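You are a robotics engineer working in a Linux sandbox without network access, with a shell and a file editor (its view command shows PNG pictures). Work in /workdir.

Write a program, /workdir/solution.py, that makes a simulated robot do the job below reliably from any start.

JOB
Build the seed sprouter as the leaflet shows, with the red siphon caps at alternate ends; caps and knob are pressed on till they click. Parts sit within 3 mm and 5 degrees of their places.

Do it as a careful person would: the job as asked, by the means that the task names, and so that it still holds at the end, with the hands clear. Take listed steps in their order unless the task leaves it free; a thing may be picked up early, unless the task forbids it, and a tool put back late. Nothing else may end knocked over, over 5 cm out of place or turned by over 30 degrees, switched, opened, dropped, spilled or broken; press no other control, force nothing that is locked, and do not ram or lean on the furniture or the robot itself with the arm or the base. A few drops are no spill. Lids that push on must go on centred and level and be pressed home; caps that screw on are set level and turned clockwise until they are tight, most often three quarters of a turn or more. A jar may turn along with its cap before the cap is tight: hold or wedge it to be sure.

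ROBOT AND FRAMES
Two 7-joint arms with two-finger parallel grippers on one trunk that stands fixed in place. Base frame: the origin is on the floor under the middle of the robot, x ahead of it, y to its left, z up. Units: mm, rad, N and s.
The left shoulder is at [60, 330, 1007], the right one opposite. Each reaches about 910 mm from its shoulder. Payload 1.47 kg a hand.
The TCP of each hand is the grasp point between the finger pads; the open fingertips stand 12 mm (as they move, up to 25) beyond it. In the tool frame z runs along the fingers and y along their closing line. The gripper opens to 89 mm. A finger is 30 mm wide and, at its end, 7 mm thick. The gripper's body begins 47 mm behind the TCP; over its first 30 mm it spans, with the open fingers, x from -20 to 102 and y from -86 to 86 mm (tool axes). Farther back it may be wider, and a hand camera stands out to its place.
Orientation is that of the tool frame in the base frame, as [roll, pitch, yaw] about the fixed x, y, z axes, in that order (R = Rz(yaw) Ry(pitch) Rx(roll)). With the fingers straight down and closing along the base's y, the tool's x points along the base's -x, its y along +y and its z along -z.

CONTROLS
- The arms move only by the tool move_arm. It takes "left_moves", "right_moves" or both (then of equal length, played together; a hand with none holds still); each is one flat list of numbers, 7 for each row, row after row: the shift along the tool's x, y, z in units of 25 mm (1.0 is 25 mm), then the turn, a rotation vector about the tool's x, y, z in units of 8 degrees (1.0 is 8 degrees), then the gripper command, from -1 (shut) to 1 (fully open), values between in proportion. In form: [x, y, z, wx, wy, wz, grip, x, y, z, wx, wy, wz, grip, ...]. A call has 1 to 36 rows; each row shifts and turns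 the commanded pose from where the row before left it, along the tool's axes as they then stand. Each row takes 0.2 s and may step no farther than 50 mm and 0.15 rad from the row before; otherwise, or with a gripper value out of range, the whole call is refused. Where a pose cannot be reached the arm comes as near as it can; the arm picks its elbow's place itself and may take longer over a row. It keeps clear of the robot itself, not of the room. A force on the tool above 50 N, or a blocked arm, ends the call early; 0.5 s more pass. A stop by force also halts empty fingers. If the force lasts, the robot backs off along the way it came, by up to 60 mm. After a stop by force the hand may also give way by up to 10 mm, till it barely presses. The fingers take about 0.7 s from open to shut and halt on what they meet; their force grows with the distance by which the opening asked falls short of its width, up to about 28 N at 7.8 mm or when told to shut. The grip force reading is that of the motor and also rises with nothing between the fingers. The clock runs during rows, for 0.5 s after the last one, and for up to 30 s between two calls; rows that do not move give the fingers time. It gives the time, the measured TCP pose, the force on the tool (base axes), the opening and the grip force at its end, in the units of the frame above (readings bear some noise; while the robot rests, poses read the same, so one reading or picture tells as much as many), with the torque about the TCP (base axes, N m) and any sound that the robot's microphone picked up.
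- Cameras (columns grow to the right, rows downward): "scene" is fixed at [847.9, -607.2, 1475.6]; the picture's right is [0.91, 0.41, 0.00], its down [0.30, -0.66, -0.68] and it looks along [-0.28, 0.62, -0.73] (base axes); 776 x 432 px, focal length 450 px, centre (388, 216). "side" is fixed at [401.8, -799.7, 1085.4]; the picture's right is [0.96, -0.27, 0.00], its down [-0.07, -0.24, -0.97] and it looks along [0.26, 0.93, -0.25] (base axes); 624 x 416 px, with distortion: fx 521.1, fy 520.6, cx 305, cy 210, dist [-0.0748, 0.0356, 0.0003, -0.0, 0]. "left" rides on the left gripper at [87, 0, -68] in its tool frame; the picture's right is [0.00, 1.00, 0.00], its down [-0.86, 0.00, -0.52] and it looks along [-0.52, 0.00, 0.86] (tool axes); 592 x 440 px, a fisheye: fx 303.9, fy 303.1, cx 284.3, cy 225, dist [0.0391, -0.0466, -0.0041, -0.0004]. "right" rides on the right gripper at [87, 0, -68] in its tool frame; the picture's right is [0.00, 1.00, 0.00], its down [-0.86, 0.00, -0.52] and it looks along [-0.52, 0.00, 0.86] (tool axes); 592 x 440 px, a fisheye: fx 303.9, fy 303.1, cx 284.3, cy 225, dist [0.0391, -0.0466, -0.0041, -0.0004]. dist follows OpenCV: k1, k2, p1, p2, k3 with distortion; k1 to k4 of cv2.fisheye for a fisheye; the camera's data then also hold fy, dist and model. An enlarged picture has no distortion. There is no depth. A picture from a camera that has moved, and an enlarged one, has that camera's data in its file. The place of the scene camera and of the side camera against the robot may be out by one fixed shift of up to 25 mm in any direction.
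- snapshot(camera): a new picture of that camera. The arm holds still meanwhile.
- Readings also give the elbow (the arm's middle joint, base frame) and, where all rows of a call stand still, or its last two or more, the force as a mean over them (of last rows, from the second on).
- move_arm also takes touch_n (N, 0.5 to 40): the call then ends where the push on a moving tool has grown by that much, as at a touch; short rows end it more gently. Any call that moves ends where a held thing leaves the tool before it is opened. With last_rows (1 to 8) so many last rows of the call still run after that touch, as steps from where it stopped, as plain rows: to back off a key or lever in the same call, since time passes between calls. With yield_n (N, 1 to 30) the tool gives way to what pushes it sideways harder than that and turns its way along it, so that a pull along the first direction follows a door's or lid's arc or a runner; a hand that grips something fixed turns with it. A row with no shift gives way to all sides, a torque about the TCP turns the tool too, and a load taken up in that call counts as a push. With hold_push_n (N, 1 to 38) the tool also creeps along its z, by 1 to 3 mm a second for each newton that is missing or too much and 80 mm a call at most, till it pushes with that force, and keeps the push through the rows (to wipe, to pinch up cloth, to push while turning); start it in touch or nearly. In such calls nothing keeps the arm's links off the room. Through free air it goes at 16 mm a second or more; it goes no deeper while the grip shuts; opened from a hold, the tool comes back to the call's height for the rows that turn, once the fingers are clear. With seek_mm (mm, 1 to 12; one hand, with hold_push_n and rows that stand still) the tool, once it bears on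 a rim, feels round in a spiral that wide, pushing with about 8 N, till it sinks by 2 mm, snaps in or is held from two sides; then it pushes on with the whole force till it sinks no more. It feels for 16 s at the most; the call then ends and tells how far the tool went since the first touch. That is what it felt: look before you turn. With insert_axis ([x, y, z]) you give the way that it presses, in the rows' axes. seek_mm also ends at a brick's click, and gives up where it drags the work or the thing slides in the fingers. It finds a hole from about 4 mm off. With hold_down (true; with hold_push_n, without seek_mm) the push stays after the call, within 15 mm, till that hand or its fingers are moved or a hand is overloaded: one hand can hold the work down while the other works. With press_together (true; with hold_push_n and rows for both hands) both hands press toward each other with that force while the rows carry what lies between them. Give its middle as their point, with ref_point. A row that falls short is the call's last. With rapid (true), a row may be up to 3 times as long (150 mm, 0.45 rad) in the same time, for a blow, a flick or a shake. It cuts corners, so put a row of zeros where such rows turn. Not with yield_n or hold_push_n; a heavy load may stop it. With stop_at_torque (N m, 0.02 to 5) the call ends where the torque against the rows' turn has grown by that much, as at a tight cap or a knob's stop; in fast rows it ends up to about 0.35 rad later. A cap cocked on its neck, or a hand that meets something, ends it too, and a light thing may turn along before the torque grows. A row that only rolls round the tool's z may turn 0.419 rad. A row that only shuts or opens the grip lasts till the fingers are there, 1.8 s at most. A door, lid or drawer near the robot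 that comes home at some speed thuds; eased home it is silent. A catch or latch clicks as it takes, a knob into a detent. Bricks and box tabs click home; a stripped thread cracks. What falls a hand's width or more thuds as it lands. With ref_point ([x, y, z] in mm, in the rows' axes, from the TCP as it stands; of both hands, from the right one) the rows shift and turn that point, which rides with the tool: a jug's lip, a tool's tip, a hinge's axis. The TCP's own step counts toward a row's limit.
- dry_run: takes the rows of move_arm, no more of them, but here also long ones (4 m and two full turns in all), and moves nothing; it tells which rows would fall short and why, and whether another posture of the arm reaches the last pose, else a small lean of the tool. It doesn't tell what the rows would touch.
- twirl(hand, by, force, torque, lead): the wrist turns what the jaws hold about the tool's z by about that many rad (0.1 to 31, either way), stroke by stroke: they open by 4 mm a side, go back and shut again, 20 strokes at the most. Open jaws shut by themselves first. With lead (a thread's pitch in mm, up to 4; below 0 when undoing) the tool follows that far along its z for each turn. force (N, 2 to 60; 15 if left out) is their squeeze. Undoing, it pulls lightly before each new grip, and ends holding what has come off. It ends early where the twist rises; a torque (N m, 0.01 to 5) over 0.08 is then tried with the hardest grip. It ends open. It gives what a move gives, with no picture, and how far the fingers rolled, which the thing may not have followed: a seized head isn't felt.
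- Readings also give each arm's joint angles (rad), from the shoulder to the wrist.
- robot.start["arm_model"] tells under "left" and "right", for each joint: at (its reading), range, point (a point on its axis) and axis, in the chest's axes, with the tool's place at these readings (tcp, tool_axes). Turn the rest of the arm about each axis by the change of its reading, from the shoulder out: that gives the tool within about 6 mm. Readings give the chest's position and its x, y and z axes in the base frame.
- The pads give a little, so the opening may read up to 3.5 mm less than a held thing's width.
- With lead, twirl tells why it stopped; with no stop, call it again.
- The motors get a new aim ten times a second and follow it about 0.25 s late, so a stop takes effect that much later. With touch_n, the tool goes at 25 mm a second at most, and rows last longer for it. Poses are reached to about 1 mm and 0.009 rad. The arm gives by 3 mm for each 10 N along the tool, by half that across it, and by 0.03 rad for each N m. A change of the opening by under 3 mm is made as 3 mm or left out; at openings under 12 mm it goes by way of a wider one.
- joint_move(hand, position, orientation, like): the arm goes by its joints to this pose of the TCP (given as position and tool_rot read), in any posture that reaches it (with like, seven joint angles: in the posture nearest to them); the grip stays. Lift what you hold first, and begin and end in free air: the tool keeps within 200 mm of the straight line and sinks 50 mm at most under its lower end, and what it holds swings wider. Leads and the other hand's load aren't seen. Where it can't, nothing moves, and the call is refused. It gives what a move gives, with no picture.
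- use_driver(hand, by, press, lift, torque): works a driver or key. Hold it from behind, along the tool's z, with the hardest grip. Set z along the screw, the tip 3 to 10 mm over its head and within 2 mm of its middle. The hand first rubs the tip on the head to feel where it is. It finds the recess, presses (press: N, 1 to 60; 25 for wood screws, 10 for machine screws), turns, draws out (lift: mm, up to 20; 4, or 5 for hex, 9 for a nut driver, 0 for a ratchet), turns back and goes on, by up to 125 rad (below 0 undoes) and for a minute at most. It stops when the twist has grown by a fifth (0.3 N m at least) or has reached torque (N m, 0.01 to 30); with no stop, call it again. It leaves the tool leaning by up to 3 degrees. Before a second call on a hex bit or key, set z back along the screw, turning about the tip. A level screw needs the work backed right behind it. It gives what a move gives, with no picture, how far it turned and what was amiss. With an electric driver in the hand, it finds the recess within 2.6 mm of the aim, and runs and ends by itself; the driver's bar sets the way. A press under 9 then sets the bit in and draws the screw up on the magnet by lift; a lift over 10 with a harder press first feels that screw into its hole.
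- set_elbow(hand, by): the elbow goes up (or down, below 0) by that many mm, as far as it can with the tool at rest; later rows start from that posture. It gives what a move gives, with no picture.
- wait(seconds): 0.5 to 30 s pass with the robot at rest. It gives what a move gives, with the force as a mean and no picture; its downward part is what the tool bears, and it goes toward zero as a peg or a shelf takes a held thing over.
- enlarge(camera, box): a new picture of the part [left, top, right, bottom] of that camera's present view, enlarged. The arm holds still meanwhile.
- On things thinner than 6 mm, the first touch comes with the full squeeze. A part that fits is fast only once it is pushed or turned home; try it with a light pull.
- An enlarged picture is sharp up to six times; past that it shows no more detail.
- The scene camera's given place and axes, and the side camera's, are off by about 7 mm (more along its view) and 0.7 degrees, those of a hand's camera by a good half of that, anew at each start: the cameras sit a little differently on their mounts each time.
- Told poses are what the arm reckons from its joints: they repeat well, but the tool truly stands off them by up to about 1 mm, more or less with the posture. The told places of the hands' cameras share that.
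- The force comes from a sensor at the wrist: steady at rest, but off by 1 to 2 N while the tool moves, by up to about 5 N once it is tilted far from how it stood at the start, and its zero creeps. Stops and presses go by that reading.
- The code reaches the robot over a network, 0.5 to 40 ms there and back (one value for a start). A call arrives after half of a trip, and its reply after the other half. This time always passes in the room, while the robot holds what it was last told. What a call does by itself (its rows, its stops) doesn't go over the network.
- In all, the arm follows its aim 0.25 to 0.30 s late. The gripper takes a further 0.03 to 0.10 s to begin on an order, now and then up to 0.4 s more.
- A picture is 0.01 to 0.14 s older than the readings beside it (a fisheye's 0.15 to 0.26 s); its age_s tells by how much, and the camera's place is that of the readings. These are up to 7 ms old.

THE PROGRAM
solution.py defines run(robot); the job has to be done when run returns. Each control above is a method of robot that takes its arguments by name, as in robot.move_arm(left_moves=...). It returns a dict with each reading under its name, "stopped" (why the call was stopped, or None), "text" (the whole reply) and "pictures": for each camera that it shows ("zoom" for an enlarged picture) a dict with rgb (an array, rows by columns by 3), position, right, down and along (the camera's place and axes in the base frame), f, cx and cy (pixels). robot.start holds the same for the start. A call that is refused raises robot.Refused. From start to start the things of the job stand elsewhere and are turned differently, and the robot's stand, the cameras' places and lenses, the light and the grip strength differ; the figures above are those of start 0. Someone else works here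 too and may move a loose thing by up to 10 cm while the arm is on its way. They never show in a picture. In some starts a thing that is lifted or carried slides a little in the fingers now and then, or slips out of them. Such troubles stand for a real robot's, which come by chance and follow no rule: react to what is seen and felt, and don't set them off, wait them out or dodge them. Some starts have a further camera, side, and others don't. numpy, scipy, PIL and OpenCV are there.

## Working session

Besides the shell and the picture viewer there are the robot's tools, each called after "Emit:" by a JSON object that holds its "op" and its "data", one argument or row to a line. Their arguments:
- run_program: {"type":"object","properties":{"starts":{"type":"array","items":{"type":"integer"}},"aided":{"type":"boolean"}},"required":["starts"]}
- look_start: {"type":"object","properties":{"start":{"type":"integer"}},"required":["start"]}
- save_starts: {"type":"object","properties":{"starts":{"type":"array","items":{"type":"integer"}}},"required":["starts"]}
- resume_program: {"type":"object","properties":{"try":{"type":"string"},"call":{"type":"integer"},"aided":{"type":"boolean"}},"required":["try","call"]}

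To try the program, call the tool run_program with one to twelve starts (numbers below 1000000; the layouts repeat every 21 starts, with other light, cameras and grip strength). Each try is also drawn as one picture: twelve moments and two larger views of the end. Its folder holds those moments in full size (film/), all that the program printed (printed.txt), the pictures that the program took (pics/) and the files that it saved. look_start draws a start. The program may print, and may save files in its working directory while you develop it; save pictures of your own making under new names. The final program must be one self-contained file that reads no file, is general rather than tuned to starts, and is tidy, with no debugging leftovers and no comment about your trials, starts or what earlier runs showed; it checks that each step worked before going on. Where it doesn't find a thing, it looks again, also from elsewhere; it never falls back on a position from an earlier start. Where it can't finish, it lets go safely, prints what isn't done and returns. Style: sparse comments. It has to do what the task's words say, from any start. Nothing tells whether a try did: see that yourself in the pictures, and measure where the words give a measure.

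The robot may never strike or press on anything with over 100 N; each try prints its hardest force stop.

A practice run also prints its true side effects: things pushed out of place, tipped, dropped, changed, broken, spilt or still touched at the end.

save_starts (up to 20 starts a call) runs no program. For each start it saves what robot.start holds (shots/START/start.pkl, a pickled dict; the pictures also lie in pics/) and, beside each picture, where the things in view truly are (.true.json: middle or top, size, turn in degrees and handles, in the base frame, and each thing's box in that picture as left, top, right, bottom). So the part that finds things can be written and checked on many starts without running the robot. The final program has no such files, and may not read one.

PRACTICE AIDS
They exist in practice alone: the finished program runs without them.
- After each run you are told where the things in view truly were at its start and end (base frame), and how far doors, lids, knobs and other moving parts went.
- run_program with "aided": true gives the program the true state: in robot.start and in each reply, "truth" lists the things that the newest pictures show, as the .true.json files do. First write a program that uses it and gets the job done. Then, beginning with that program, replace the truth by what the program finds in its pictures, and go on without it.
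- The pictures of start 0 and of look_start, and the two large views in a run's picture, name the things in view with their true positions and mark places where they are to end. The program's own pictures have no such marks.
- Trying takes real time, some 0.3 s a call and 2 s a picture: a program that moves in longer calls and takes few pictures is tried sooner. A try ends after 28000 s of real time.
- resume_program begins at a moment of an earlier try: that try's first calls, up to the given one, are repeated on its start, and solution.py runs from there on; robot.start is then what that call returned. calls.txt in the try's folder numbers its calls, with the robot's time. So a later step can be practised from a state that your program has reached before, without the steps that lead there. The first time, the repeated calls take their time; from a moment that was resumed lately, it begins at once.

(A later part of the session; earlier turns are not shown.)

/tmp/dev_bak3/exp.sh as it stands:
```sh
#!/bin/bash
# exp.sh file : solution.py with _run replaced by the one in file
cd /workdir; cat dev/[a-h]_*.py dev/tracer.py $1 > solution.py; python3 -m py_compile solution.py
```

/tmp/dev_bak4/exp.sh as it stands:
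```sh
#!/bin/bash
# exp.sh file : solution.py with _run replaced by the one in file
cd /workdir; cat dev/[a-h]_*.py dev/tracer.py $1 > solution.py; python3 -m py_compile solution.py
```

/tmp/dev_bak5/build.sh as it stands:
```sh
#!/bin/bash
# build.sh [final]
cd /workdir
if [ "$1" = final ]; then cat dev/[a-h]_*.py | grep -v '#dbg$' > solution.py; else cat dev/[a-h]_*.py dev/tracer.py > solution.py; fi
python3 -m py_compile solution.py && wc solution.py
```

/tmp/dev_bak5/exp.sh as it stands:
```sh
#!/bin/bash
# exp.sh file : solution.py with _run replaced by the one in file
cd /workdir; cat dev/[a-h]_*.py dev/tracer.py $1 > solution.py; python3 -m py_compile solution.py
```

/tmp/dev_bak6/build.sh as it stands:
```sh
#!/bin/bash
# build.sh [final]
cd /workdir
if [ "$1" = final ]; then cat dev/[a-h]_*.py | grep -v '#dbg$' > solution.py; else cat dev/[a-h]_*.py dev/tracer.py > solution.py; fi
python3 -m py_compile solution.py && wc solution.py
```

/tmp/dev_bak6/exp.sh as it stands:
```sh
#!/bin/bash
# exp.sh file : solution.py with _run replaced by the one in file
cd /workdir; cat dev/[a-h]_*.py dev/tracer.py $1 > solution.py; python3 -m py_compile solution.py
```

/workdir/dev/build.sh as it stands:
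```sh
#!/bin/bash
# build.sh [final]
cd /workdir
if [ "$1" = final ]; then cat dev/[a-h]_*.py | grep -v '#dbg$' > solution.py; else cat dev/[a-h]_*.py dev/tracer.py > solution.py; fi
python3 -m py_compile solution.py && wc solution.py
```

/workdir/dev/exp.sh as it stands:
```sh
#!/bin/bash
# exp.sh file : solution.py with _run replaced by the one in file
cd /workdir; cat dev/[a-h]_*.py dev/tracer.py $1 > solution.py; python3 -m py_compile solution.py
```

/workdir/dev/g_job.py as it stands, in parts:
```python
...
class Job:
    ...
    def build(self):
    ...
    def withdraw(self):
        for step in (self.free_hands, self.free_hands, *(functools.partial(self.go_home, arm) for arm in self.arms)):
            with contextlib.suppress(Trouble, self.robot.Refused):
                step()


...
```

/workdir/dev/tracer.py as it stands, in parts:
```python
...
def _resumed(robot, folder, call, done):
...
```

```bash
cd /workdir; cat dev/d_survey.py dev/e_arm.py
```

```text
# Finding the parts in pictures taken from above.

CELL = 2.0
CLOSE = (12, 8, 5, 3, 1.5, 1.2)
GRID = np.dstack(np.meshgrid(np.arange(430, 961, CELL), np.arange(-640, 900, CELL), indexing="ij"))


def plan_views(views, z, boxes, stride=1):
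    """The pictures laid out on the plane at height z, and how far each can be trusted there."""
    grid = GRID[::stride, ::stride]
    P = np.dstack([grid, np.full(grid.shape[:2], z)]).astype(np.float32)
    for view in views:
        coarse = P[::3, ::3]
        sight = unit(coarse - view.eye)
        seen = (sight @ view.camera[:3, 2] > 0.58) & ~view.hidden(coarse, [*boxes, *view.hand])
        trust = cv2.resize(seen * np.clip(-sight[..., 2], 0, 1) ** 4, P.shape[1::-1])
        uv = view.project(P)
        yield view.sample(uv), trust * view.shows(uv)


def colour_map(views, colour, z, boxes=(), stride=1):
    total = weight = 0
    for rgb, trust in plan_views(views, z, boxes, stride):
        total, weight = total + likeness(rgb, colour) * trust, weight + trust
    return (total / (weight + 1e-3)).astype(np.float32)


def footprint(T, half, margin=0.0):
    return (np.abs((GRID - T[:2, 3]) @ rot(UP * yaw_of(T))[:2, :2]) < np.add(half[:2], margin)).all(-1)


def match_rectangle(image, half, border, yaws, cell=CELL, penalty=0.6):
    """For each cell, how well a filled rectangle with an empty border fits there, and at which turn."""
    n = int((np.hypot(*half) + border) / cell) + 2
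    xy = np.dstack(np.mgrid[-n:n + 1, -n:n + 1]) * cell
    scores = []
    for yaw in yaws:
        outside = (np.abs(xy @ rot(UP * yaw)[:2, :2]) - half).max(-1)
        inner, ring = outside < 0, (outside > border / 3) & (outside < border)
        kernel = inner / inner.sum() - penalty * ring / ring.sum()
        scores.append(cv2.filter2D(image, -1, kernel.astype(np.float32), borderType=cv2.BORDER_CONSTANT))
    return np.max(scores, 0), np.asarray(yaws)[np.argmax(scores, 0)]


def rectangles(image, half, border, z, count, least, stride=2, penalty=0.6):
    image = image.copy()
    found = []
    for _ in range(count):
        score, yaw = match_rectangle(image[::stride, ::stride], half, border, np.radians(np.arange(0, 180, 5)),
                                     CELL * stride, penalty)
        for T in found:
            score[footprint(T, half, min(half) + 4)[::stride, ::stride]] = 0
        cell = np.unravel_index(np.argmax(score), score.shape)
        if score[cell] < least:
            break
        found.append(flat(*GRID[::stride, ::stride][cell], z, yaw[cell]))
        image[footprint(found[-1], half, 4)] = 0
    return found


def find_board(views):
    """The pose of the board's underside, with x across it and away from the robot."""
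    best = (-1, None)
    for z in np.arange(690, 830, 10):
        wood = colour_map(views, "wood", z, stride=3)
        score, yaw = match_rectangle(wood, BOARD.half[:2], 24, np.radians(np.arange(-8, 9, 2)), 3 * CELL, 1.0)
        cell = np.unravel_index(np.argmax(score), score.shape)
        if score[cell] > best[0]:
            best = score[cell], flat(*GRID[::3, ::3][cell], z - BOARD.height, yaw[cell])
    fit = Fit(views, BOARD, best[1], spread(15, 15, 0.05, 2), (20, 12, 8, 8))
    if fit.score < 0.25:
        raise Trouble("the board is not in sight")
    return flat(*fit.pose[:3, 3], yaw_of(fit.pose))


def fit_leaning(views, shape, guess, boxes=(), reaches=(14, 9, 6, 4, 3)):
    """Fits a part that may be leaning on something; a poor fit is tried again crosswise, from each of its corners."""

    def best(guesses, angles):
        leans = [(0, 0, 0), *(np.radians(angle) * side * axis for angle in angles for side in (-1, 1) for axis in np.eye(3)[:2])]
        fits = (Fit(views, shape, T, spread(15, 8, 10, 12), reaches, boxes,
                    T @ pose(shape.middle + UP * 25 * np.linalg.norm(lean), rot(lean)) @ pose(-shape.middle), 20)
                for T in guesses for lean in leans)
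        return max(fits, key=lambda fit: fit.merit)

    fit = best([guess], [12])
    if 0.17 < fit.score < 0.43 and shape.half[0] > 20:
        for _ in range(2):
            crosswise = [fit.pose @ flat(x, y, 0, np.pi / 2) for x in (-20, 20) for y in (-20, 20)]
            fit = max(fit, best(crosswise, []), key=lambda fit: fit.merit)
        fit = max(fit, best([fit.pose, guess], [14, 28]), key=lambda fit: fit.merit)
    return fit


def find_stack(views, shape, last):
    """The pose of the stack's top part, near where it last stood and turned about the same way; unchanged if it is covered."""
    z = last[2, 3]
    image = colour_map(views, shape.colour, z + 0.8 * shape.height) * footprint(last, shape.half, 130)
    guesses = [last, *rectangles(image, shape.half[:2], 16, z, 2, 0.2)]
    fit = max((Fit(views, shape, T, spread(12, 1.5, 0.5, 8), (14, 9, 6, 4, 3)) for T in guesses), key=lambda fit: fit.score)
    note("find_stack", fit.score, fit.pose[:3, 3])  #dbg
    if fit.score < 0.3:
        return last
    return flat(*fit.pose[:2, 3], z, yaw_of(last) + wrap(yaw_of(fit.pose) - yaw_of(last), np.pi))


def find_cloth(views, board):
    """The cells off the board that a checked cloth covers."""
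    checks = (colour_map(views, "pink", board[2, 3] + 20) > 0.4) & ~footprint(board, BOARD.half, 10)
    checks &= cv2.blur(checks.astype(np.float32), (35, 35)) > 0.12
    return cv2.morphologyEx(checks.astype(np.uint8), cv2.MORPH_CLOSE, cv2.getStructuringElement(cv2.MORPH_ELLIPSE, (19, 19))) > 0


def blobs(views, shape, z, boxes, free):
    """Places where something of a small part's colour and size shows, the best first."""
    found = []
    size = np.pi * shape.half[0] ** 2 / CELL ** 2
    for rgb, trust in plan_views(views, z + 4, boxes):
        mask = (likeness(rgb, shape.colour) > 0.5) & (trust > 0.15)
        count, _, stats, centres = cv2.connectedComponentsWithStats(mask.astype(np.uint8))
        for (*_, area), (column, row) in zip(stats[1:], centres[1:]):
            cell = int(round(row)), int(round(column))
            if 0.15 * size < area < 3.5 * size and free[cell]:
                found.append((min(area / size, 1) * trust[cell], GRID[cell]))
    places = []
    for _, xy in sorted(found, key=lambda item: -item[0]):
        if all(np.linalg.norm(xy - other) > 1.7 * shape.half[0] for other in places):
            places.append(xy)
    return [flat(*xy, z + 4 - shape.height / 2) for xy in places]


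def seek(views, shape, z, free, boxes, count):
    """Fits of a shape to the things of its colour and size that rest at about a height."""
    if shape.round:
        return [Fit(views, shape, T, spread(8, 10, 1, 1), (10, 8, 4, 3), boxes) for T in blobs(views, shape, z, boxes, free)]
    if shape is DIVIDER:
        guesses = rectangles(colour_map(views, "white", z + 24, boxes) * free, (2.5, 44), 14, z, count + 1, 0.15, 1, 0.8)
        return [Fit(views, shape, T, spread(6, 2, 2, 5), (6, 4, 3), boxes) for T in guesses]
    image = colour_map(views, shape.colour, z + 0.6 * shape.height, boxes) * free
    guesses = rectangles(image, shape.half[:2], min(16, shape.half[0]), z, count + 1, 0.35, 1 + (shape is not FLAT_DIVIDER))
    return [fit_leaning(views, shape, T, boxes) for T in guesses]


def find_parts(views, board, cloth, wanted, stack):
    """Fits of the loose parts on the board and the table, the likeliest of each kind first."""
    z = board[2, 3] + BOARD.height
    boxes = [stack] if stack else []
    free = ~footprint(board @ pose((BOARD.half[0] + 115, 0, 0)), (100, 200))
    if stack:
        free &= ~footprint(*stack, 6)
    found = []

    def keep(fits, least):
        for fit in sorted(fits, key=lambda fit: -fit.score):
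            others = [other for other in found if other.shape.kind is fit.shape.kind]
            apart = all(np.linalg.norm(fit.pose[:2, 3] - other.pose[:2, 3]) > 12 for other in others)
            if fit.score > least and apart and len(others) < wanted[fit.shape.kind] + 3 * (fit.shape.half[0] < 20):
                found.append(fit)

    for shape in (TRAY, TANK):
        keep(seek(views, shape, z, free, boxes, wanted[shape]) if wanted[shape] else [], 0.2)
    white = colour_map(views, "white", z + 12, boxes) * free * footprint(board, BOARD.half, -3)
    keep([max((fit_leaning(views, shape, T, boxes) for shape in (BASIN, LID)), key=lambda fit: fit.score)
          for T in rectangles(white, LID.half[:2], 16, z, 3, 0.3)], 0.3)
    large = found.copy()
    for shape in filter(wanted.get, (DIVIDER, CAP, KNOB)):
        # A cap or knob shows inside a part of another colour, too.
        solid = [fit for fit in large if fit.shape.colour == shape.colour or not shape.round]
        region = free & ~np.any([footprint(fit.pose, fit.shape.half, 5) for fit in solid], 0)
        hiding = boxes + [fit.shape.box(fit.pose, 4 * (fit.shape is not LID)) for fit in solid]
        if shape.round:
            hiding += [box for fit in large for box in walls(fit.shape, fit.pose)]
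            keep(seek(views, shape, z, region & ~(cloth & (shape is CAP)), hiding, 1), 0.1)
        else:
            keep([*seek(views, DIVIDER, z, region & footprint(board, BOARD.half, -25), hiding, wanted[DIVIDER]),
                  *seek(views, FLAT_DIVIDER, z, region & footprint(board, BOARD.half, -3), hiding, 1)], 0.18)
    return found


def find_fallen(views, kind, top, z, boxes):
    """The fit of a part that has fallen onto the stack, if there is one."""
    free = footprint(top, BASIN.half, 60 if kind in STACKED else -4)
    fits = [fit for shape in kind.ways[:1 if kind.round else None] for fit in seek(views, shape, z, free, boxes, 0)]
    note("fallen", [(fit.score, fit.pose[:3, 3]) for fit in fits])  #dbg
    fits = [fit for fit in fits if fit.score > (0.3 if kind in STACKED else 0.22) and fit.pose[2, 3] > z - 16
            and (free & footprint(fit.pose, (CELL, CELL))).any()]
    return sorted(fits, key=lambda fit: fit.score)[-1:]


def fit_round(view, kind, xy, ground, doubt, boxes):
    """Fits a cap or knob that stands upright, stands on its head or lies on its side."""
    upright, inverted, lying = kind.ways
    fits = [Fit([view], shape, flat(*xy, ground), spread(8, doubt, 0.5, 0.5), CLOSE, boxes) for shape in (upright, inverted)]
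    turns = np.linspace(0, TURN, 16, endpoint=False)
    circle = np.c_[np.cos(turns), np.sin(turns), 0 * turns]
    hole, rim = (np.median(view.sample(view.project(apply(fits[1].pose, circle * r + UP * kind.height))[None], 1).max(2))
                 for r in (2, 0.55 * kind.half[0] + 2))
    sides = [Fit([view], lying, flat(*xy, ground, yaw), spread(8, doubt, 2, 15), CLOSE, boxes, tries=30) for yaw in turns]
    note("sides", hole / rim, np.array([f.merit for f in fits]), max(f.merit for f in sides))  #dbg
    if max(fit.merit for fit in sides) > max(fit.merit for fit in fits):
        return max(sides, key=lambda fit: fit.merit)
    return fits[int(hole < 0.65 * rim)]


def post_end(view, T):
    """How much more the tray's +x end looks like the post than the other end: a bright top, dark beside it."""
    turns = np.linspace(0, TURN, 16, endpoint=False)
    circle = np.c_[np.cos(turns), np.sin(turns), 0 * turns]
    spots = np.array([(x, y, 0) for x in np.arange(-2, 2.1, 0.5) for y in np.arange(-2, 2.1, 0.5)])
    marks = []
    for end in (1, -1):
        centres = POST * (end, 1, 1) + spots[:, None]
        top, *rings = (np.log(view.sample(view.project(apply(T, centres + r * circle)), 0.5)[..., 1] + 8)
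                       for r in (1.8, 3.6, 4.2, 4.8))
        drop = top - np.min(rings, 0)
        marks.append(np.median(np.minimum(drop[:, :8], drop[:, 8:]), 1).max())
    return marks[0] - marks[1]


# The arms.

ROW = np.r_[[25.0] * 3, [np.radians(8)] * 3]
WRIST, WRIST_OFFSET, UPPER_ARM, FOREARM = 247.0, 76.0, 297.7, 351.2
HOME_JOINTS = [0.0, -0.7, 0.0, 2.43, 0.0, 1.24, 0.0]


def gaps(first, second):
    """The distance (at least) between each box of one list and each of another; below 0 where they overlap."""
    (A, p), (B, q) = (map(np.array, zip(*boxes)) for boxes in (first, second))
    R = np.einsum("nji,mjk->nmki", A[:, :3, :3], B[:, :3, :3])
    t = np.einsum("nji,nmj->nmi", A[:, :3, :3], B[:, :3, 3] - A[:, None, :3, 3])
    own = np.broadcast_to(np.eye(3), R.shape)
    crossed = np.cross(own[:, :, :, None], R[:, :, None]).reshape(*t.shape[:2], 9, 3)
    axes = np.concatenate([own, R, unit(crossed + 1e-6)], 2)
    apart = np.abs(axes @ t[..., None]) - np.abs(axes) @ p[:, None, :, None]
    return (apart - np.abs(axes @ R.swapaxes(2, 3)) @ q[..., None]).max((2, 3))


def between(A, B, step, turn=0.13):
    """Poses on the straight way from A to B, without A."""
    shift, w = B[:3, 3] - A[:3, 3], offset(A, B)[3:]
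    count = int(np.ceil(max(np.linalg.norm(shift) / step, np.linalg.norm(w) / turn, 0.5)))
    return [pose(A[:3, 3] + shift * t, A[:3, :3] @ rot(w * t)) for t in np.arange(1, count + 1) / count]


class Arm:
    def __init__(self, robot, name):
        self.robot, self.name = robot, name
        self.side = 1 if name == "left" else -1
        start = robot.start
        chest = pose(start["chest position"], np.array(start["chest axes"]).T)
        self.shoulder = apply(chest, start["arm_model"][name]["point"][0])
        self.home = pose(self.shoulder + (320, 0, 50), hand_down(180, 10))
        self.heard = ""
        self.read(start)
        self.aim, self.opening = self.tcp, OPEN
        self.lens = start["pictures"][name]
        self.mount = inv(self.tcp) @ camera_pose(self.lens)
        self.balance, self.calibrated = 1.0, False
        self.load, self.held = None, None
        self.ground, self.axis = None, None

    def read(self, reply):
        own = {key.split("_", 1)[1]: value for key, value in reply.items() if key.startswith(self.name + "_")}
        self.tcp = pose(own["position"], Rotation.from_euler("xyz", own["tool_rot"]).as_matrix())
        self.force, self.gap = np.array(own["contact_force"]), own["finger_gap"]
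        self.skew = np.abs(np.subtract(own["joint angles"], HOME_JOINTS))
        self.stopped = reply["stopped"]
        self.heard += str(reply.get("heard") or "")
        if reply.get("heard"): note("HEARD", reply["heard"])  #dbg

    def twist(self, T):
        """The roll of the wrist, from where the camera points at the shoulder."""
        x, y, _ = apply(inv(T), self.shoulder)
        return self.side * np.arctan2(y, x) % TURN

    def strain(self, T):
        """How near a pose is to the arm's limits: 0 is easy, 1 is out of reach."""
        x, y, z = apply(inv(T), self.shoulder)
        out, along = np.hypot(x, y) - WRIST_OFFSET, -z - WRIST
        stretch = np.clip(np.hypot(out, along), 200, UPPER_ARM + FOREARM - 1)
        bend = np.arctan2(out, along) - np.arccos((FOREARM ** 2 + stretch ** 2 - UPPER_ARM ** 2) / (2 * FOREARM * stretch))
        twist = np.degrees(self.twist(T))
        return max(ramp(stretch, 590, 640), ramp(stretch, 300, 240), ramp(bend, 0.85, 0.55), ramp(abs(twist - 170), 95, 148))

    def within_reach(self, T):
        """The pose itself, or the same one drawn in toward the shoulder until the arm can take it."""
        inward = unit((self.shoulder - T[:3, 3]) * (1, 1, 0))
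        nearer = (shifted(T, inward * d) for d in range(0, 200, 8))
        return next((P for P in nearer if self.strain(P) < 0.97), T)

    def bulk(self, T):
        """Boxes round the hand behind its fingers, its camera, the wrist and the forearm."""
        parts = [((69, 0, -98), (49, 28, 52)), ((-5, 0, -115), (47, 60, 38)), ((0, 0, -225), (48, 48, 75))]
        inward = unit(apply(inv(T), self.shoulder) * (1, 1, 0))
        wrist = apply(T, inward * WRIST_OFFSET - UP * WRIST)
        x, y, _ = self.shoulder - wrist
        forearm = flat(*wrist, np.arctan2(y, x)) @ pose((110, 0, 0)), np.array([160.0, 50, 50])
        return [forearm, *((T @ pose(c), np.array(half, float)) for c, half in parts)]

    def body(self, T, gap):
        return hand_boxes(T, gap)[1:] + self.bulk(T)

    def volume(self, T):
        return self.body(T, max(self.gap, self.opening)) + self.carried(T)

    def carried(self, T):
        return [self.load.shape.box(T @ self.held)] if self.load else []

    def sweep(self, A, B):
        """Poses from A to B that turn the way round which the wrist allows."""
        bearing = [np.arctan2(*(T[:3, 3] - self.shoulder)[1::-1]) for T in (A, B)]
        about = self.side * (self.twist(B) - self.twist(A)) + bearing[1] - bearing[0]
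        about += wrap(yaw_of(B @ inv(A)) - about)
        rest = rotvec((rot(UP * about) @ A[:3, :3]).T @ B[:3, :3])
        shift = B[:3, 3] - A[:3, 3]
        count = int(max(np.linalg.norm(shift) / 34, (abs(about) + np.linalg.norm(rest)) / 0.12)) + 1
        return [pose(A[:3, 3] + shift * t, rot(UP * about * t) @ A[:3, :3] @ rot(rest * t))
                for t in np.arange(1, count + 1) / count]

    def rows(self, way):
        grip = 2 * self.opening / OPEN - 1
        rows = [np.r_[offset(A, B) / ROW, grip] for A, B in zip([self.aim, *way], way)]
        return [{self.name + "_moves": np.concatenate(rows[i:i + 36]).tolist()} for i in range(0, len(rows), 36)]

    def follow(self, poses, step=45.0, rest=2, **options):
        """Moves through the poses; tells whether something stopped the hand."""
        way = [self.aim]
        for T in poses:
            way += between(way[-1], T, step)
        for rows in self.rows(way[1:] + way[-1:] * rest):
            self.read(self.robot.move_arm(**rows, **options))
            if self.stopped:
                break
        self.aim = way[-1]
        if self.stopped:
            passed = [T for A, B in zip(way, way[1:] + way[-1:]) for T in between(A, B, step / 12, 0.02)]
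            self.aim = min(passed, key=lambda T: np.linalg.norm(T[:3, 3] - self.tcp[:3, 3]))
        miss = offset(self.aim, self.tcp)
        note("move", self.name, way[-1][:3, 3], miss * DEG, self.force, self.gap, (self.stopped or "")[:70], options)  #dbg
        if np.linalg.norm(miss[:3]) > 9 + 1.3 * np.linalg.norm(self.force) or np.linalg.norm(miss[3:]) > 0.08:
            note("STRAYED")  #dbg
            self.aim = self.tcp
            if not self.stopped:
                raise Trouble(f"the {self.name} arm fell short")
        return bool(self.stopped)

    def unwind(self):
        """Goes home by the joints, into the posture from which the arm reaches best."""
        angles = Rotation.from_matrix(self.home[:3, :3]).as_euler("xyz").tolist()
        self.read(self.robot.joint_move(hand=self.name, position=self.home[:3, 3].tolist(), orientation=angles,
                                        like=HOME_JOINTS))
        self.aim = self.tcp if self.stopped else self.home
        note("unwind", self.name, offset(self.home, self.tcp) * DEG, self.skew, self.stopped)  #dbg

    def shift(self, v, **options):
        return self.follow([shifted(self.aim, v)], **options)

    def lower(self, distance, force=3.0, step=2.0):
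        return self.shift(-UP * distance, step=step, rest=1, touch_n=force)

    def align(self, T, tolerance=0.5, step=15.0):
        """Goes to a pose close by, and corrects what the joints fall short of it."""
        for _ in range(3):
            miss = offset(self.tcp, T)
            if np.linalg.norm(miss[:3] * (1, 1, 0.5)) < tolerance and np.linalg.norm(miss[3:]) < 0.012:
                return
            if self.follow([self.aim @ nudge(miss)], step=step):
                raise Trouble("the hand met something")

    def press(self, limit, done):
        """Presses down by steps, giving way sideways, until done() or the force is at its limit; then eases off."""
        rest, start = self.force, self.aim
        inward = unit(self.shoulder[:2] - start[:2, 3])
        step = np.clip(limit / 8, 1, 2.5)
        for _ in range(25):
            push = self.force - rest
            if done() or push[2] > limit:
                break
            self.shift(np.r_[push[:2] / 3.5 + 0.12 * step * inward * (push[2] > 2), -step], rest=1)
        reached = done()
        self.follow([at_height(start, self.tcp[2, 3])], step=4.0)
        return reached or done()

    def grip(self, opening):
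        self.opening = opening
        self.follow([], rest=3)

    def holds(self, shape):
        return -min(2.0, shape.width / 2) < self.gap - shape.width < 1.5

    def view(self, picture, T):
        hand = hand_boxes(T, self.gap) + self.carried(T)
        return View(picture, T @ self.mount, hand, self.balance)

    def picture(self, points=None, margin=0.0):
        """A picture from the hand's camera; enlarged to the points, with a margin in mm, if any are given."""
        if points is None:
            return self.robot.snapshot(camera=self.name)["pictures"][self.name]
        whole = self.view(self.lens, self.tcp)
        size = np.array(whole.rgb.shape[1::-1])
        uv = np.clip(whole.project(points), 0, size)
        half = np.ptp(uv, axis=0).max() / 2 + margin * self.lens["f"] / np.linalg.norm(points - whole.eye, axis=1).mean()
        half = int(np.clip(half, 38, size[1] / 2))
        u, v = np.clip((uv.min(0) + uv.max(0)) / 2, half, size - half).astype(int).tolist()
        return self.robot.enlarge(camera=self.name, box=[u - half, v - half, u + half, v + half])["pictures"]["zoom"]

    def look(self, points=None, margin=0.0):
        return self.view(self.picture(points, margin), self.tcp)

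    def calibrate(self):
        """Finds how the camera sits on its mount from the outline of the open fingers, and its colour cast."""
        picture = self.picture(apply(self.tcp, FINGERS.start), 8)
        self.balance = white_balance(self.picture()["rgb"])
        fit = Fit([View(picture, self.mount, (), self.balance)], FINGERS, np.eye(4), spread(8, 8, 0.4, 0.4), (12, 8, 5, 3, 1.5, 1))
        note("fingers", self.name, fit.score, offset(np.eye(4), fit.pose) * DEG)  #dbg
        if fit.score < 0.55:
            return False
        self.mount = inv(fit.pose) @ self.mount
        return True
```

```bash
cd /workdir; dev/exp.sh /tmp/x4.py; tail -5 solution.py
```

```text
def _run(robot):
    job = _resumed(robot, "032_start161", 421, 12)
    job.build()
    job.withdraw()
```

Emit:
{"op": "resume_program", "data": {
  "try": "032_start161",
  "call": 421,
  "aided": true
}}

```text
start 161: the program ran to its end; ended at 954 s after 110 calls; force stops 0; side effects: none; picture: runs/039_start161/film.png
truly, at the start (base frame, mm): drip basin middle [593.0, 179.0, 776.0], turned 147.0 degrees; seed tray middle [740.0, 338.0, 775.0], turned -90.0 degrees; divider middle [734.0, -100.0, 768.0], turned -90.0 degrees; seed tray middle [610.0, 338.0, 775.0], turned -90.0 degrees; divider middle [734.0, -145.0, 768.0], turned -90.0 degrees; seed tray middle [761.0, 593.0, 773.0], turned 124.0 degrees; divider middle [734.0, -190.0, 768.0], turned -90.0 degrees; water tank middle [588.0, 514.0, 775.0], turned 78.0 degrees; sprouter lid middle [734.0, 2.0, 765.0], turned -90.0 degrees; siphon cap middle [546.0, 15.0, 764.0], turned -180.0 degrees; siphon cap middle [570.0, -29.0, 764.0], turned 147.0 degrees; siphon cap middle [611.0, -112.0, 764.0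], turned -74.0 degrees; lid knob middle [741.0, -288.0, 751.0], turned 155.0 degrees
truly, at the end (base frame, mm): drip basin middle [579.0, 83.0, 776.0], turned 90.0 degrees; seed tray middle [579.0, 83.0, 843.0], turned 90.0 degrees; seed tray middle [579.0, 83.0, 810.0], turned -90.0 degrees; seed tray middle [578.0, 82.0, 876.0], turned -90.0 degrees; water tank middle [578.0, 82.0, 909.0], turned 90.0 degrees; sprouter lid middle [578.0, 81.0, 931.0], turned -89.0 degrees; lid knob middle [578.0, 81.0, 942.0], turned 118.0 degrees
truly, parts that move: door lever turns from 0 (shut) to 40 (open) degrees: -0 at the start, -0 to -0 on the way, -0 at the end
calls 110 pictures 25 cpu 15
```

```bash
cd /workdir; grep -v " move " runs/039_start161/notes.txt | cut -c1-220 | tail -40; cat > /tmp/x5.py <<'E'

def _run(robot):
    job = _resumed(robot, "032_start163", 66, 0)
    job.build()
    job.withdraw()
E
dev/exp.sh /tmp/x5.py
```

```text
23 survey [673.1 170.5 737.7] ((knob [740.0 -286.0 741.0] 0.69))
27 sides 0.15 [37.9 92.4] 43.49
27 refit knob 1 0.78 57 [741.3 -287.3 740.7] [1.8 -1.6 -0.2 0.5 0.0 0.0] <0>
29 refit knob 1 0.77 57 [741.6 -287.5 740.5] [0.2 -0.2 -0.2 -0.1 0.1 0.0] <1>
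29 take knob right 0.36 [744.0 -278.5 768.8]
31 refit knob 1 0.75 59 [741.5 -287.1 740.7] [-0.0 0.4 0.2 -0.1 0.1 0.0] <2>
33 felt -0.85 739.83 [-0.3 -0.1 0.6]
36 gripped 25.50 [-0.9 0.1 0.1] [0.2 -0.3 -0.0 -0.1 0.0 -0.1]
39 load knob 0.65 65.87 56 25.50 [-0.1 0.0 -0.1 0.7 -0.2 -0.1] <3>
39 load knob 0.65 65.96 56 25.50 [-0.1 0.0 -0.1 0.7 -0.2 -0.1] <4>
41 put [597.7 -158.5 756.6] [-0.5 -0.3 0.6]
45 sides 0.05 [39.5 74.8] 22.66
45 refit knob 1 0.63 64 [597.3 -158.4 755.6] [-0.5 0.0 1.9 -0.0 -0.1 -0.0] <5>
45 take knob right 28.00 [604.4 -165.5 785.4]
47 refit knob 1 0.80 58 [597.9 -159.0 756.4] [0.6 -0.6 0.8 0.1 0.0 0.0] <6>
50 felt -0.84 755.58 [-0.5 0.0 0.7]
52 gripped 25.30 [-0.7 0.1 0.2] [-0.1 0.3 -0.2 0.1 0.1 -0.1]
56 put [563.1 -150.1 768.2] [-0.4 0.0 0.7]
60 sides 1.11 [14.6 16.7] 53.89
60 refit knob 2 0.67 44 [574.8 -165.7 754.6] [6.4 -6.4 0.9 0.2 -0.2 116.9] <7>
60 take knob right 28.00 [570.9 -158.0 784.4]
62 unwind right [0.1 0.1 0.3 0.2 -0.1 -0.1] [0.0 0.0 0.0 0.0 0.0 0.0 0.0] None
64 refit knob 2 0.79 40 [575.3 -165.8 756.2] [-0.3 -0.4 1.6 0.1 0.1 0.2] <8>
69 felt -0.37 755.88 [-0.8 -0.1 0.7]
71 gripped 25.50 [-0.5 0.2 0.2] [-0.0 -0.4 0.0 0.0 -0.1 0.1]
74 put [617.9 -146.6 768.4] [-0.5 -0.2 0.5]
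78 sides 0.99 [53.4 33.6] 26.21
78 refit knob 0 0.82 36 [617.5 -160.1 756.7] [-0.4 -0.5 3.0 0.1 -0.1 -0.0] <9>
78 take knob right 8.10 [617.7 -159.7 787.6]
80 refit knob 0 0.78 42 [617.5 -160.5 756.5] [-0.0 -0.4 -0.2 0.1 0.1 -0.0] <10>
84 felt -1.45 755.08 [-0.9 0.0 0.7]
86 gripped 25.50 [-0.8 -0.1 0.2] [0.2 0.1 0.3 -0.1 -0.2 -0.0]
89 stack lid 0.70 75 [577.9 81.4 922.8] [0.2 0.2 -0.2 -0.2 0.2 0.1] <11>
90 load knob 0.59 38.46 40 25.50 [0.1 -0.0 -0.0 -0.0 0.1 0.1] <12>
90 load knob 0.60 39.36 40 25.50 [0.0 0.0 -0.1 -0.0 1.2 0.1] <13>
95 touch knob [0.7 -0.1 2.1] [-0.7 0.0 1.1]
101 HEARD snap
102 pressed knob True [0.4 -0.2 0.5] [0.2 1.1 2.1]
102 plumb [-0.0 -0.0]
109 check knob 0.83 40 [-0.8 -0.3 0.6 0.3 -0.3 -0.1] <14>
```

Emit:
{"op": "resume_program", "data": {
  "try": "032_start163",
  "call": 66,
  "aided": true
}}

```text
start 163: the program ran to its end; ended at 1043 s after 498 calls; force stops 0; side effects: none; picture: runs/040_start163/film.png
truly, at the start (base frame, mm): drip basin middle [675.0, 181.0, 776.0], turned 179.0 degrees; seed tray middle [740.0, 381.0, 775.0], turned -90.0 degrees; divider middle [735.0, -57.0, 768.0], turned -90.0 degrees; seed tray middle [610.0, 381.0, 775.0], turned -90.0 degrees; divider middle [735.0, -102.0, 768.0], turned -90.0 degrees; seed tray middle [795.0, 590.0, 775.0], turned 60.0 degrees; divider middle [736.0, -147.0, 768.0], turned -90.0 degrees; water tank middle [599.0, 637.0, 772.0], turned -170.0 degrees; sprouter lid middle [735.0, 45.0, 765.0], turned -90.0 degrees; siphon cap middle [550.0, 119.0, 764.0], turned -154.0 degrees; siphon cap middle [559.0, 40.0, 764.0], turned -60.0 degrees; siphon cap middle [637.0, -60.0, 764.0], turned 33.0 degrees; lid knob middle [666.0, -193.0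, 767.0], turned -11.0 degrees; checked napkin middle [720.0, -292.0, 761.0], its own corners [[727.0, -247.0, 741.0], [617.0, -270.0, 742.0], [745.0, -300.0, 780.0], [809.0, -346.0, 741.0]], 27% lying open
truly, at the end (base frame, mm): drip basin middle [582.0, -28.0, 776.0], turned 90.0 degrees; seed tray middle [582.0, -27.0, 843.0], turned 90.0 degrees; divider middle [582.0, -27.0, 809.0], turned -91.0 degrees; seed tray middle [582.0, -27.0, 810.0], turned -90.0 degrees; divider middle [582.0, -27.0, 842.0], turned -91.0 degrees; seed tray middle [582.0, -27.0, 876.0], turned -90.0 degrees; divider middle [583.0, -27.0, 875.0], turned -91.0 degrees; water tank middle [582.0, -28.0, 909.0], turned 90.0 degrees; sprouter lid middle [582.0, -27.0, 931.0], turned -91.0 degrees; siphon cap middle [582.0, -71.0, 805.0], turned -109.0 degrees; siphon cap middle [582.0, 17.0, 838.0], turned -92.0 degrees; siphon cap middle [582.0, -71.0, 871.0], turned 107.0 degrees; lid knob middle [582.0, -27.0, 942.0], turned -26.0 degrees; sprouter board middle [675.0, 213.0, 752.0], turned -90.0 degrees
truly, parts that move: door lever turns from 0 (shut) to 40 (open) degrees: -0 at the start, -0 to -0 on the way, -0 at the end
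trouble: the left arm fell short
trouble: the siphon cap is not where it was seen
trouble: the left arm fell short
calls 498 pictures 110 cpu 91
```

```bash
cd /workdir; cut -c1-220 runs/040_start163/notes.txt | head -120
```

```text
1 move left [600.2 506.2 881.0] [0.1 -0.1 -0.5 -0.1 0.1 0.1] [0.7 0.2 -0.1] 0.00  {}
2 move left [380.1 329.9 1057.1] [-0.1 -0.2 -0.0 0.2 -0.1 0.1] [0.2 0.7 0.1] 0.00  {}
3 unwind left [-0.1 -0.1 0.1 0.3 -0.0 0.1] [0.0 0.0 0.0 0.0 0.0 0.0 0.0] None
4 move left [560.8 300.4 1027.2] [0.1 -0.1 -0.1 0.1 -0.1 0.1] [0.5 2.2 0.7] 88.80  {}
6 fingers left 0.86 [-2.4 3.3 2.3 -0.1 0.0 0.1]
8 move left [380.1 329.9 1057.1] [0.1 -0.1 -0.2 -0.2 0.1 -0.2] [0.3 0.9 0.1] 88.80  {}
9 move right [561.0 -200.2 1028.5] [0.1 -1.3 0.3 0.1 -0.0 0.0] [0.1 -0.4 -0.1] 88.80  {}
11 fingers right 0.86 [-6.2 -3.7 9.7 -0.2 0.1 -0.1]
13 move right [526.7 -124.4 1017.1] [-0.4 -0.0 0.1 0.1 -0.0 0.0] [0.7 -0.1 -0.2] 88.80  {}
15 move right [626.3 -4.1 1017.1] [-0.6 -0.3 0.3 0.0 -0.0 0.0] [0.4 -0.2 -0.1] 88.80  {}
17 move right [379.9 -330.1 1057.1] [-0.1 0.1 0.3 -0.1 -0.0 -0.1] [0.2 0.4 0.0] 88.80  {}
18 move left [525.2 128.7 1023.9] [-0.0 0.5 -0.1 0.1 -0.3 0.0] [0.2 2.1 0.4] 88.80  {}
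20 move left [634.2 409.0 1023.9] [0.2 -0.6 -0.2 0.0 -0.0 0.1] [0.3 1.8 0.5] 88.80  {}
22 move left [523.7 548.7 1023.9] [0.0 0.2 -0.5 0.0 0.1 0.1] [0.4 2.0 0.5] 88.80  {}
24 move left [633.3 659.0 1023.9] [-0.1 -0.2 -0.7 0.0 -0.0 0.1] [0.3 2.0 0.3] 88.80  {}
25 survey [675.0 212.1 738.2] ((knob [666.0 -194.0 756.0] 0.71) (seed tray [739.0 381.0 756.0] 0.62) (drip basin [674.0 181.0 756.0] 0.59) (lid [735.0 45.0 757.0] 0.56) (seed tray [795.0 590.0 755.0] 0.56) (seed tray [60
26 move left [633.3 659.0 1023.9] [0.6 -0.3 -0.1 0.0 -0.0 0.1] [0.2 1.7 0.5] 27.60  {}
27 move left [642.2 404.9 837.4] [-0.3 -0.5 -0.2 -0.2 0.1 -0.2] [0.2 0.1 -0.1] 27.60  {}
28 sides 1.31 [8.8 7.0] 13.62
28 refit siphon cap 2 0.34 10 [642.3 408.0 760.7] [0.0 2.8 -0.6 0.3 0.3 152.0] <0>
28 drag left [635.9 408.0 804.8] [-0.3 0.0 -1.0] ([0.0 0.0 0.0] [-8.8 4.7 0.0] [-17.6 9.4 0.0] [-22.4 0.6 0.0] [-27.1 -8.2 0.0])
29 move left [642.2 404.9 837.4] [-0.3 -0.5 -0.4 -0.2 0.1 -0.2] [0.3 0.0 0.0] 0.00  {}
30 move left [635.9 408.0 829.8] [0.2 -0.0 -0.7 0.0 -0.1 0.0] [0.1 -1.1 -0.2] 0.00  {}
31 move left [635.9 408.0 794.8] [-0.2 -0.2 -0.0 0.0 -0.1 0.0] [0.3 -1.1 0.4] 0.00 stopped in row 16 (left hand): the force on the tool changed by as muc {touch_n: 3.00}
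32 move left [608.8 399.7 805.0] [-0.3 -0.6 15.8 0.0 -0.1 0.0] [0.1 -0.8 0.0] 0.00  {hold_push_n: 5}
32 STRAYED
32 TROUBLE the left arm fell short
33 move left [604.1 400.3 829.9] [-0.4 -0.1 0.6 0.0 0.0 0.0] [0.1 -0.9 -0.2] 0.00  {}
34 move left [380.1 329.9 1057.1] [-0.3 -0.0 0.4 0.2 -0.0 -0.1] [0.1 0.8 0.2] 0.00  {}
35 move right [526.7 -124.4 1017.1] [-0.6 -0.5 0.5 0.0 0.1 -0.0] [0.2 -0.8 0.0] 88.80  {}
37 move right [626.3 -4.1 1017.1] [-0.8 -0.5 0.5 -0.1 0.1 0.0] [0.2 -0.3 -0.1] 88.80  {}
39 move right [379.9 -330.1 1057.1] [-0.2 0.2 0.1 0.1 0.0 -0.2] [0.2 0.0 -0.1] 88.80  {}
40 move left [525.2 128.7 1023.9] [-0.1 0.2 -0.6 -0.0 0.1 -0.1] [0.1 1.9 0.8] 88.80  {}
42 move left [524.6 288.7 1023.9] [-0.5 -0.4 0.1 -0.0 0.1 -0.1] [0.3 1.6 0.5] 88.80  {}
44 move left [634.2 409.0 1023.9] [-1.0 -0.1 -0.1 -0.0 0.1 -0.1] [0.1 1.6 0.1] 88.80  {}
46 move left [523.7 548.7 1023.9] [-0.5 0.1 -0.7 -0.0 0.2 -0.1] [0.3 1.9 0.7] 88.80  {}
48 move left [633.3 659.0 1023.9] [0.1 -0.1 -0.4 -0.0 0.1 -0.1] [0.3 1.7 0.5] 88.80  {}
49 survey [675.0 212.1 738.2] ((knob [666.0 -195.0 754.0] 0.72) (seed tray [740.0 382.0 756.0] 0.60) (drip basin [674.0 181.0 756.0] 0.60) (seed tray [795.0 590.0 755.0] 0.57) (seed tray [610.0 382.0 756.0] 0.54) (lid [7
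50 move left [633.3 659.0 1023.9] [-0.0 0.0 -0.7 -0.0 0.1 -0.1] [0.4 1.7 0.5] 27.60  {}
51 move left [637.3 412.1 844.6] [-0.3 -0.7 -0.1 0.0 -0.2 -0.1] [0.1 -0.1 -0.1] 27.60  {}
52 sides 0.10 [10.9 7.5] 12.49
52 refit siphon cap 2 0.36 21 [640.8 409.5 768.0] [3.8 -2.4 -0.6 0.9 0.8 -106.2] <1>
52 take siphon cap left 0.89 [631.7 411.8 794.8]
53 move left [631.7 411.8 824.8] [-0.8 -0.4 -0.6 0.2 -0.0 -0.3] [0.4 -0.2 -0.2] 27.60  {}
54 refit siphon cap 2 0.26 17 [641.5 408.6 767.8] [0.7 0.9 -0.2 0.2 -0.7 3.3] <2>
54 TROUBLE the siphon cap is not where it was seen
55 move left [631.7 411.8 864.8] [-0.4 -0.0 -0.3 0.2 0.0 -0.3] [0.0 0.0 -0.2] 27.60  {}
56 move left [380.1 329.9 1057.1] [-0.4 -0.2 -0.2 0.1 0.2 -0.0] [0.4 0.6 -0.2] 27.60  {}
57 move right [526.7 -124.4 1017.1] [-0.5 -0.3 0.7 -0.2 -0.1 -0.1] [0.2 -0.6 0.3] 88.80  {}
59 move right [626.3 -4.1 1017.1] [-0.7 -0.3 0.8 -0.2 -0.1 -0.1] [0.3 -0.1 -0.2] 88.80  {}
61 move right [379.9 -330.1 1057.1] [0.5 0.2 0.1 0.1 -0.3 -0.1] [-0.4 0.6 -0.3] 88.80  {}
62 move left [525.2 128.7 1023.9] [-0.1 0.6 -0.5 0.1 -0.1 -0.3] [0.2 1.8 0.1] 88.80  {}
64 move left [524.6 288.7 1023.9] [-0.1 -0.2 -1.0 0.1 -0.1 -0.3] [0.3 1.8 0.3] 88.80  {}
66 move left [634.2 409.0 1023.9] [0.1 -0.2 -1.2 -0.0 -0.1 -0.1] [0.3 2.0 0.5] 88.80  {}
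68 move left [523.7 548.7 1023.9] [-0.1 0.2 -0.9 -0.0 -0.1 -0.1] [0.2 1.9 0.4] 88.80  {}
70 move left [633.3 659.0 1023.9] [0.1 -0.6 -1.1 -0.0 -0.1 -0.1] [0.4 1.5 0.5] 88.80  {}
71 survey [675.0 212.1 738.2] ((knob [666.0 -195.0 755.0] 0.77) (seed tray [739.0 382.0 756.0] 0.60) (drip basin [674.0 181.0 756.0] 0.60) (seed tray [794.0 590.0 756.0] 0.57) (lid [735.0 45.0 756.0] 0.56) (seed tray [61
72 move left [633.3 659.0 1023.9] [-0.0 -0.6 -1.3 -0.0 -0.1 -0.1] [0.4 1.6 0.6] 27.60  {}
73 move left [636.9 411.8 843.8] [-1.0 -0.1 -0.6 -0.1 -0.1 -0.2] [0.2 -0.2 -0.1] 27.60  {}
74 sides 0.11 [9.7 7.2] 11.61
74 refit siphon cap 2 0.34 20 [639.8 409.2 766.2] [2.9 -2.4 -1.6 1.2 0.8 -130.0] <3>
74 drag left [633.9 412.2 810.3] [-0.2 0.1 -1.0] ([0.0 0.0 0.0] [-6.4 -7.7 0.0] [-12.9 -15.3 0.0] [-19.3 -23.0 0.0] [-25.7 -30.6 0.0])
75 move left [636.9 411.8 843.8] [-1.1 -0.2 -0.7 -0.1 -0.1 -0.2] [0.3 -0.3 -0.1] 0.00  {}
76 move left [633.9 412.2 835.3] [-0.9 -0.1 -0.3 -0.1 -0.1 -0.1] [0.3 -1.0 -0.4] 0.00  {}
77 move left [633.9 412.2 800.3] [-1.2 -0.5 0.4 -0.2 -0.1 -0.1] [0.3 -0.9 0.4] 0.00 stopped in row 16 (left hand): the force on the tool changed by as muc {touch_n: 3.00}
78 move left [608.2 381.6 810.2] [-0.2 -0.3 16.7 -0.1 -0.1 -0.1] [0.7 -0.8 -0.6] 0.00  {hold_push_n: 5}
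78 STRAYED
78 TROUBLE the left arm fell short
79 move left [604.2 384.2 834.2] [-1.3 -0.1 0.3 0.0 0.0 0.0] [0.5 -0.9 -0.7] 0.00  {}
80 move left [380.1 329.9 1057.1] [-0.8 -0.8 0.1 0.2 0.1 0.3] [0.5 0.6 -0.2] 0.00  {}
81 unwind left [0.3 0.1 0.5 0.3 -0.1 0.3] [0.0 0.0 0.0 0.0 0.0 0.0 0.0] None
82 move right [526.7 -124.4 1017.1] [-0.6 -0.2 0.4 -0.0 -0.5 -0.1] [0.2 -0.8 0.2] 88.80  {}
84 move right [626.3 -4.1 1017.1] [-0.9 -0.9 0.9 -0.0 -0.4 -0.1] [0.0 -0.3 -0.1] 88.80  {}
86 move right [379.9 -330.1 1057.1] [0.9 0.1 -0.1 0.1 -0.4 -0.2] [0.1 0.1 0.5] 88.80  {}
87 unwind right [0.2 -0.2 -0.1 0.1 -0.1 -0.2] [0.0 0.0 0.0 0.0 0.0 0.0 0.0] None
88 move left [525.2 128.7 1023.9] [-0.3 0.6 -0.2 0.1 -0.2 0.1] [0.4 1.9 0.6] 88.80  {}
90 move left [524.6 288.7 1023.9] [-0.2 0.5 -0.4 0.1 -0.2 0.1] [0.2 1.8 0.1] 88.80  {}
92 move left [634.2 409.0 1023.9] [0.0 0.4 -0.2 0.1 -0.0 0.1] [0.4 2.0 0.5] 88.80  {}
94 move left [523.7 548.7 1023.9] [0.4 0.3 -0.2 0.1 -0.0 0.1] [0.5 1.7 0.3] 88.80  {}
96 move left [633.3 659.0 1023.9] [-0.3 0.1 -0.2 0.1 -0.0 0.1] [0.2 1.8 0.0] 88.80  {}
97 survey [675.0 212.1 738.2] ((knob [666.0 -195.0 755.0] 0.74) (drip basin [674.0 181.0 756.0] 0.61) (seed tray [739.0 381.0 755.0] 0.60) (seed tray [795.0 591.0 755.0] 0.57) (lid [734.0 45.0 757.0] 0.56) (seed tray [61
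98 move left [633.3 659.0 1023.9] [-0.1 0.1 -0.4 0.1 0.1 0.1] [0.6 1.6 0.2] 27.60  {}
99 move left [633.7 397.7 837.6] [0.0 -0.1 -0.4 0.1 0.0 -0.2] [0.5 0.0 -0.2] 27.60  {}
100 sides 1.15 [14.3 7.8] 20.34
100 refit siphon cap 2 0.42 24 [635.7 399.4 762.6] [1.4 1.3 0.9 1.8 -0.0 109.1] <4>
100 take siphon cap left 1.47 [627.0 395.7 789.3]
101 move left [627.0 395.7 819.3] [-0.1 -0.3 0.3 0.1 -0.0 0.3] [0.3 -0.3 0.0] 27.60  {}
102 refit siphon cap 2 0.54 20 [635.9 398.9 762.8] [-0.6 -0.1 0.2 -0.2 1.5 2.9] <5>
103 move left [627.3 395.1 819.7] [0.1 -0.1 -0.4 -0.0 -0.1 0.2] [0.5 -0.2 0.1] 27.60  {}
104 move left [627.3 395.1 797.7] [-0.1 0.1 0.1 -0.0 -0.1 0.2] [0.3 0.0 0.1] 27.60  {touch_n: 6}
105 move left [627.3 395.1 777.2] [0.1 -0.0 0.1 -0.0 -0.1 0.2] [0.7 0.1 0.2] 27.60 stopped in row 9 (left hand): the force on the tool changed by as much {touch_n: 3}
105 felt -0.75 762.00 [0.7 0.1 0.2]
106 move left [627.0 395.3 788.8] [0.1 0.0 0.5 -0.2 -0.2 0.1] [0.4 -0.1 -0.2] 27.60  {}
107 move left [627.0 395.3 788.8] [0.0 0.1 0.6 0.3 -0.1 0.1] [0.6 0.0 -0.2] 16.10  {}
107 gripped 16.10 [0.6 0.0 -0.2] [-0.1 0.1 0.5 0.3 -0.0 -0.1]
108 move left [627.0 395.3 803.8] [0.2 0.3 -0.0 0.3 -0.1 0.1] [0.5 -0.1 -0.1] 16.10  {}
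109 move left [598.9 521.4 794.7] [-0.1 -0.0 -0.0 0.0 -0.2 -0.2] [0.4 -0.2 0.0] 16.10  {}
110 load siphon cap 0.55 20.14 16 16.10 [-0.3 -0.2 -0.1 -0.2 0.2 0.0] <6>
110 load siphon cap 0.55 20.15 16 16.10 [-0.1 -0.2 0.1 -0.2 1.7 0.0] <7>
111 move left [598.9 521.4 767.5] [0.2 0.3 0.0 0.0 -0.2 -0.2] [0.6 -0.1 0.2] 16.10 stopped in row 9 (left hand): the force on the tool changed by as much {touch_n: 3.00}
111 put [598.9 512.0 756.9] [0.6 -0.1 0.2]
112 move left [598.9 521.4 782.2] [0.2 0.3 0.0 0.0 -0.2 -0.2] [0.6 0.0 0.0] 28.30  {}
113 move left [598.9 521.4 817.2] [0.5 0.3 0.5 0.0 -0.2 -0.2] [0.5 0.0 -0.1] 28.30  {}
114 move left [662.6 181.2 921.1] [0.5 0.1 1.2 0.0 0.0 -0.1] [0.7 -0.1 -0.1] 88.80  {}
115 refit drip basin 0 0.75 157 [674.5 181.0 756.3] [-0.7 0.0 0.2 0.0 0.3 -0.1] <8>
115 take drip basin left 0.04 [674.0 134.5 803.5]
116 move left [662.6 181.2 921.1] [0.4 -0.1 1.1 0.0 0.0 -0.1] [0.7 -0.2 0.0] 17.50  {}
117 move left [674.0 134.5 833.5] [0.0 -0.2 0.6 0.1 0.0 -0.2] [0.5 0.0 0.4] 17.50  {}
118 refit drip basin 0 0.70 131 [674.6 181.0 756.1] [-0.1 0.0 -0.2 -0.0 -0.1 0.0] <9>
119 move left [674.0 134.5 803.5] [0.5 -0.1 1.0 0.1 -0.1 -0.2] [0.8 0.1 0.2] 17.50  {touch_n: 6}
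120 move left [674.0 134.5 803.5] [0.5 -0.1 0.9 0.1 0.0 -0.2] [0.6 -0.4 0.0] 2.90  {}
120 gripped 2.90 [0.6 -0.4 0.0] [0.4 -0.1 0.7 0.1 0.1 -0.2]
121 move left [674.0 134.5 818.5] [0.6 -0.4 0.8 0.0 0.0 -0.2] [0.5 0.1 -1.4] 2.90  {}
122 move left [534.3 -28.8 815.7] [-0.1 -0.4 0.8 -0.1 -0.1 -0.1] [0.5 0.0 -1.6] 2.90  {}
123 load drip basin 0.65 139.74 104 2.90 [-0.0 -0.1 -0.1 -0.2 -0.1 0.1] <10>
123 load drip basin 0.64 140.66 105 2.90 [0.0 -0.0 -0.5 -0.4 -0.2 0.0] <11>
124 move left [534.3 -28.8 789.4] [-0.1 -0.6 -0.0 0.0 -0.1 -0.2] [0.3 -0.1 0.2] 2.90 stopped in row 9 (left hand): the force on the tool changed by as much {touch_n: 3.00}
124 put [581.4 -27.9 756.1] [0.3 -0.1 0.2]
125 move left [534.3 -28.8 802.6] [-0.2 -0.6 -0.0 0.0 -0.1 -0.2] [0.5 -0.1 -0.1] 18.00  {}
126 move left [534.3 -28.8 837.6] [-0.2 -0.3 0.2 0.0 -0.1 -0.2] [0.7 -0.1 -0.2] 18.00  {}
```

```bash
cd /workdir; dev/build.sh; cat dev/judge.py; cp -r dev /tmp/dev_bak7
```

```text
 1861 11671 91477 solution.py
"judge.py globs: checks the true end state of aided runs, and lists troubles"
import sys,glob,pickle,re,numpy as np
for g in sys.argv[1:]:
  for d in sorted(glob.glob('/workdir/runs/'+g)):
    N=open(d+'/notes.txt').read().split('\n')
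    tr=[l[:70] for l in N if re.search('TROUBLE|CRASH|RETRY|REFUSED|drag|offered|thud',l)]
    chk=[l for l in N if ' check ' in l]
    print(d.split('/')[-1],'slid',sum('SLID' in l for l in N),'checks',len(chk),'|',' ; '.join(tr))
```

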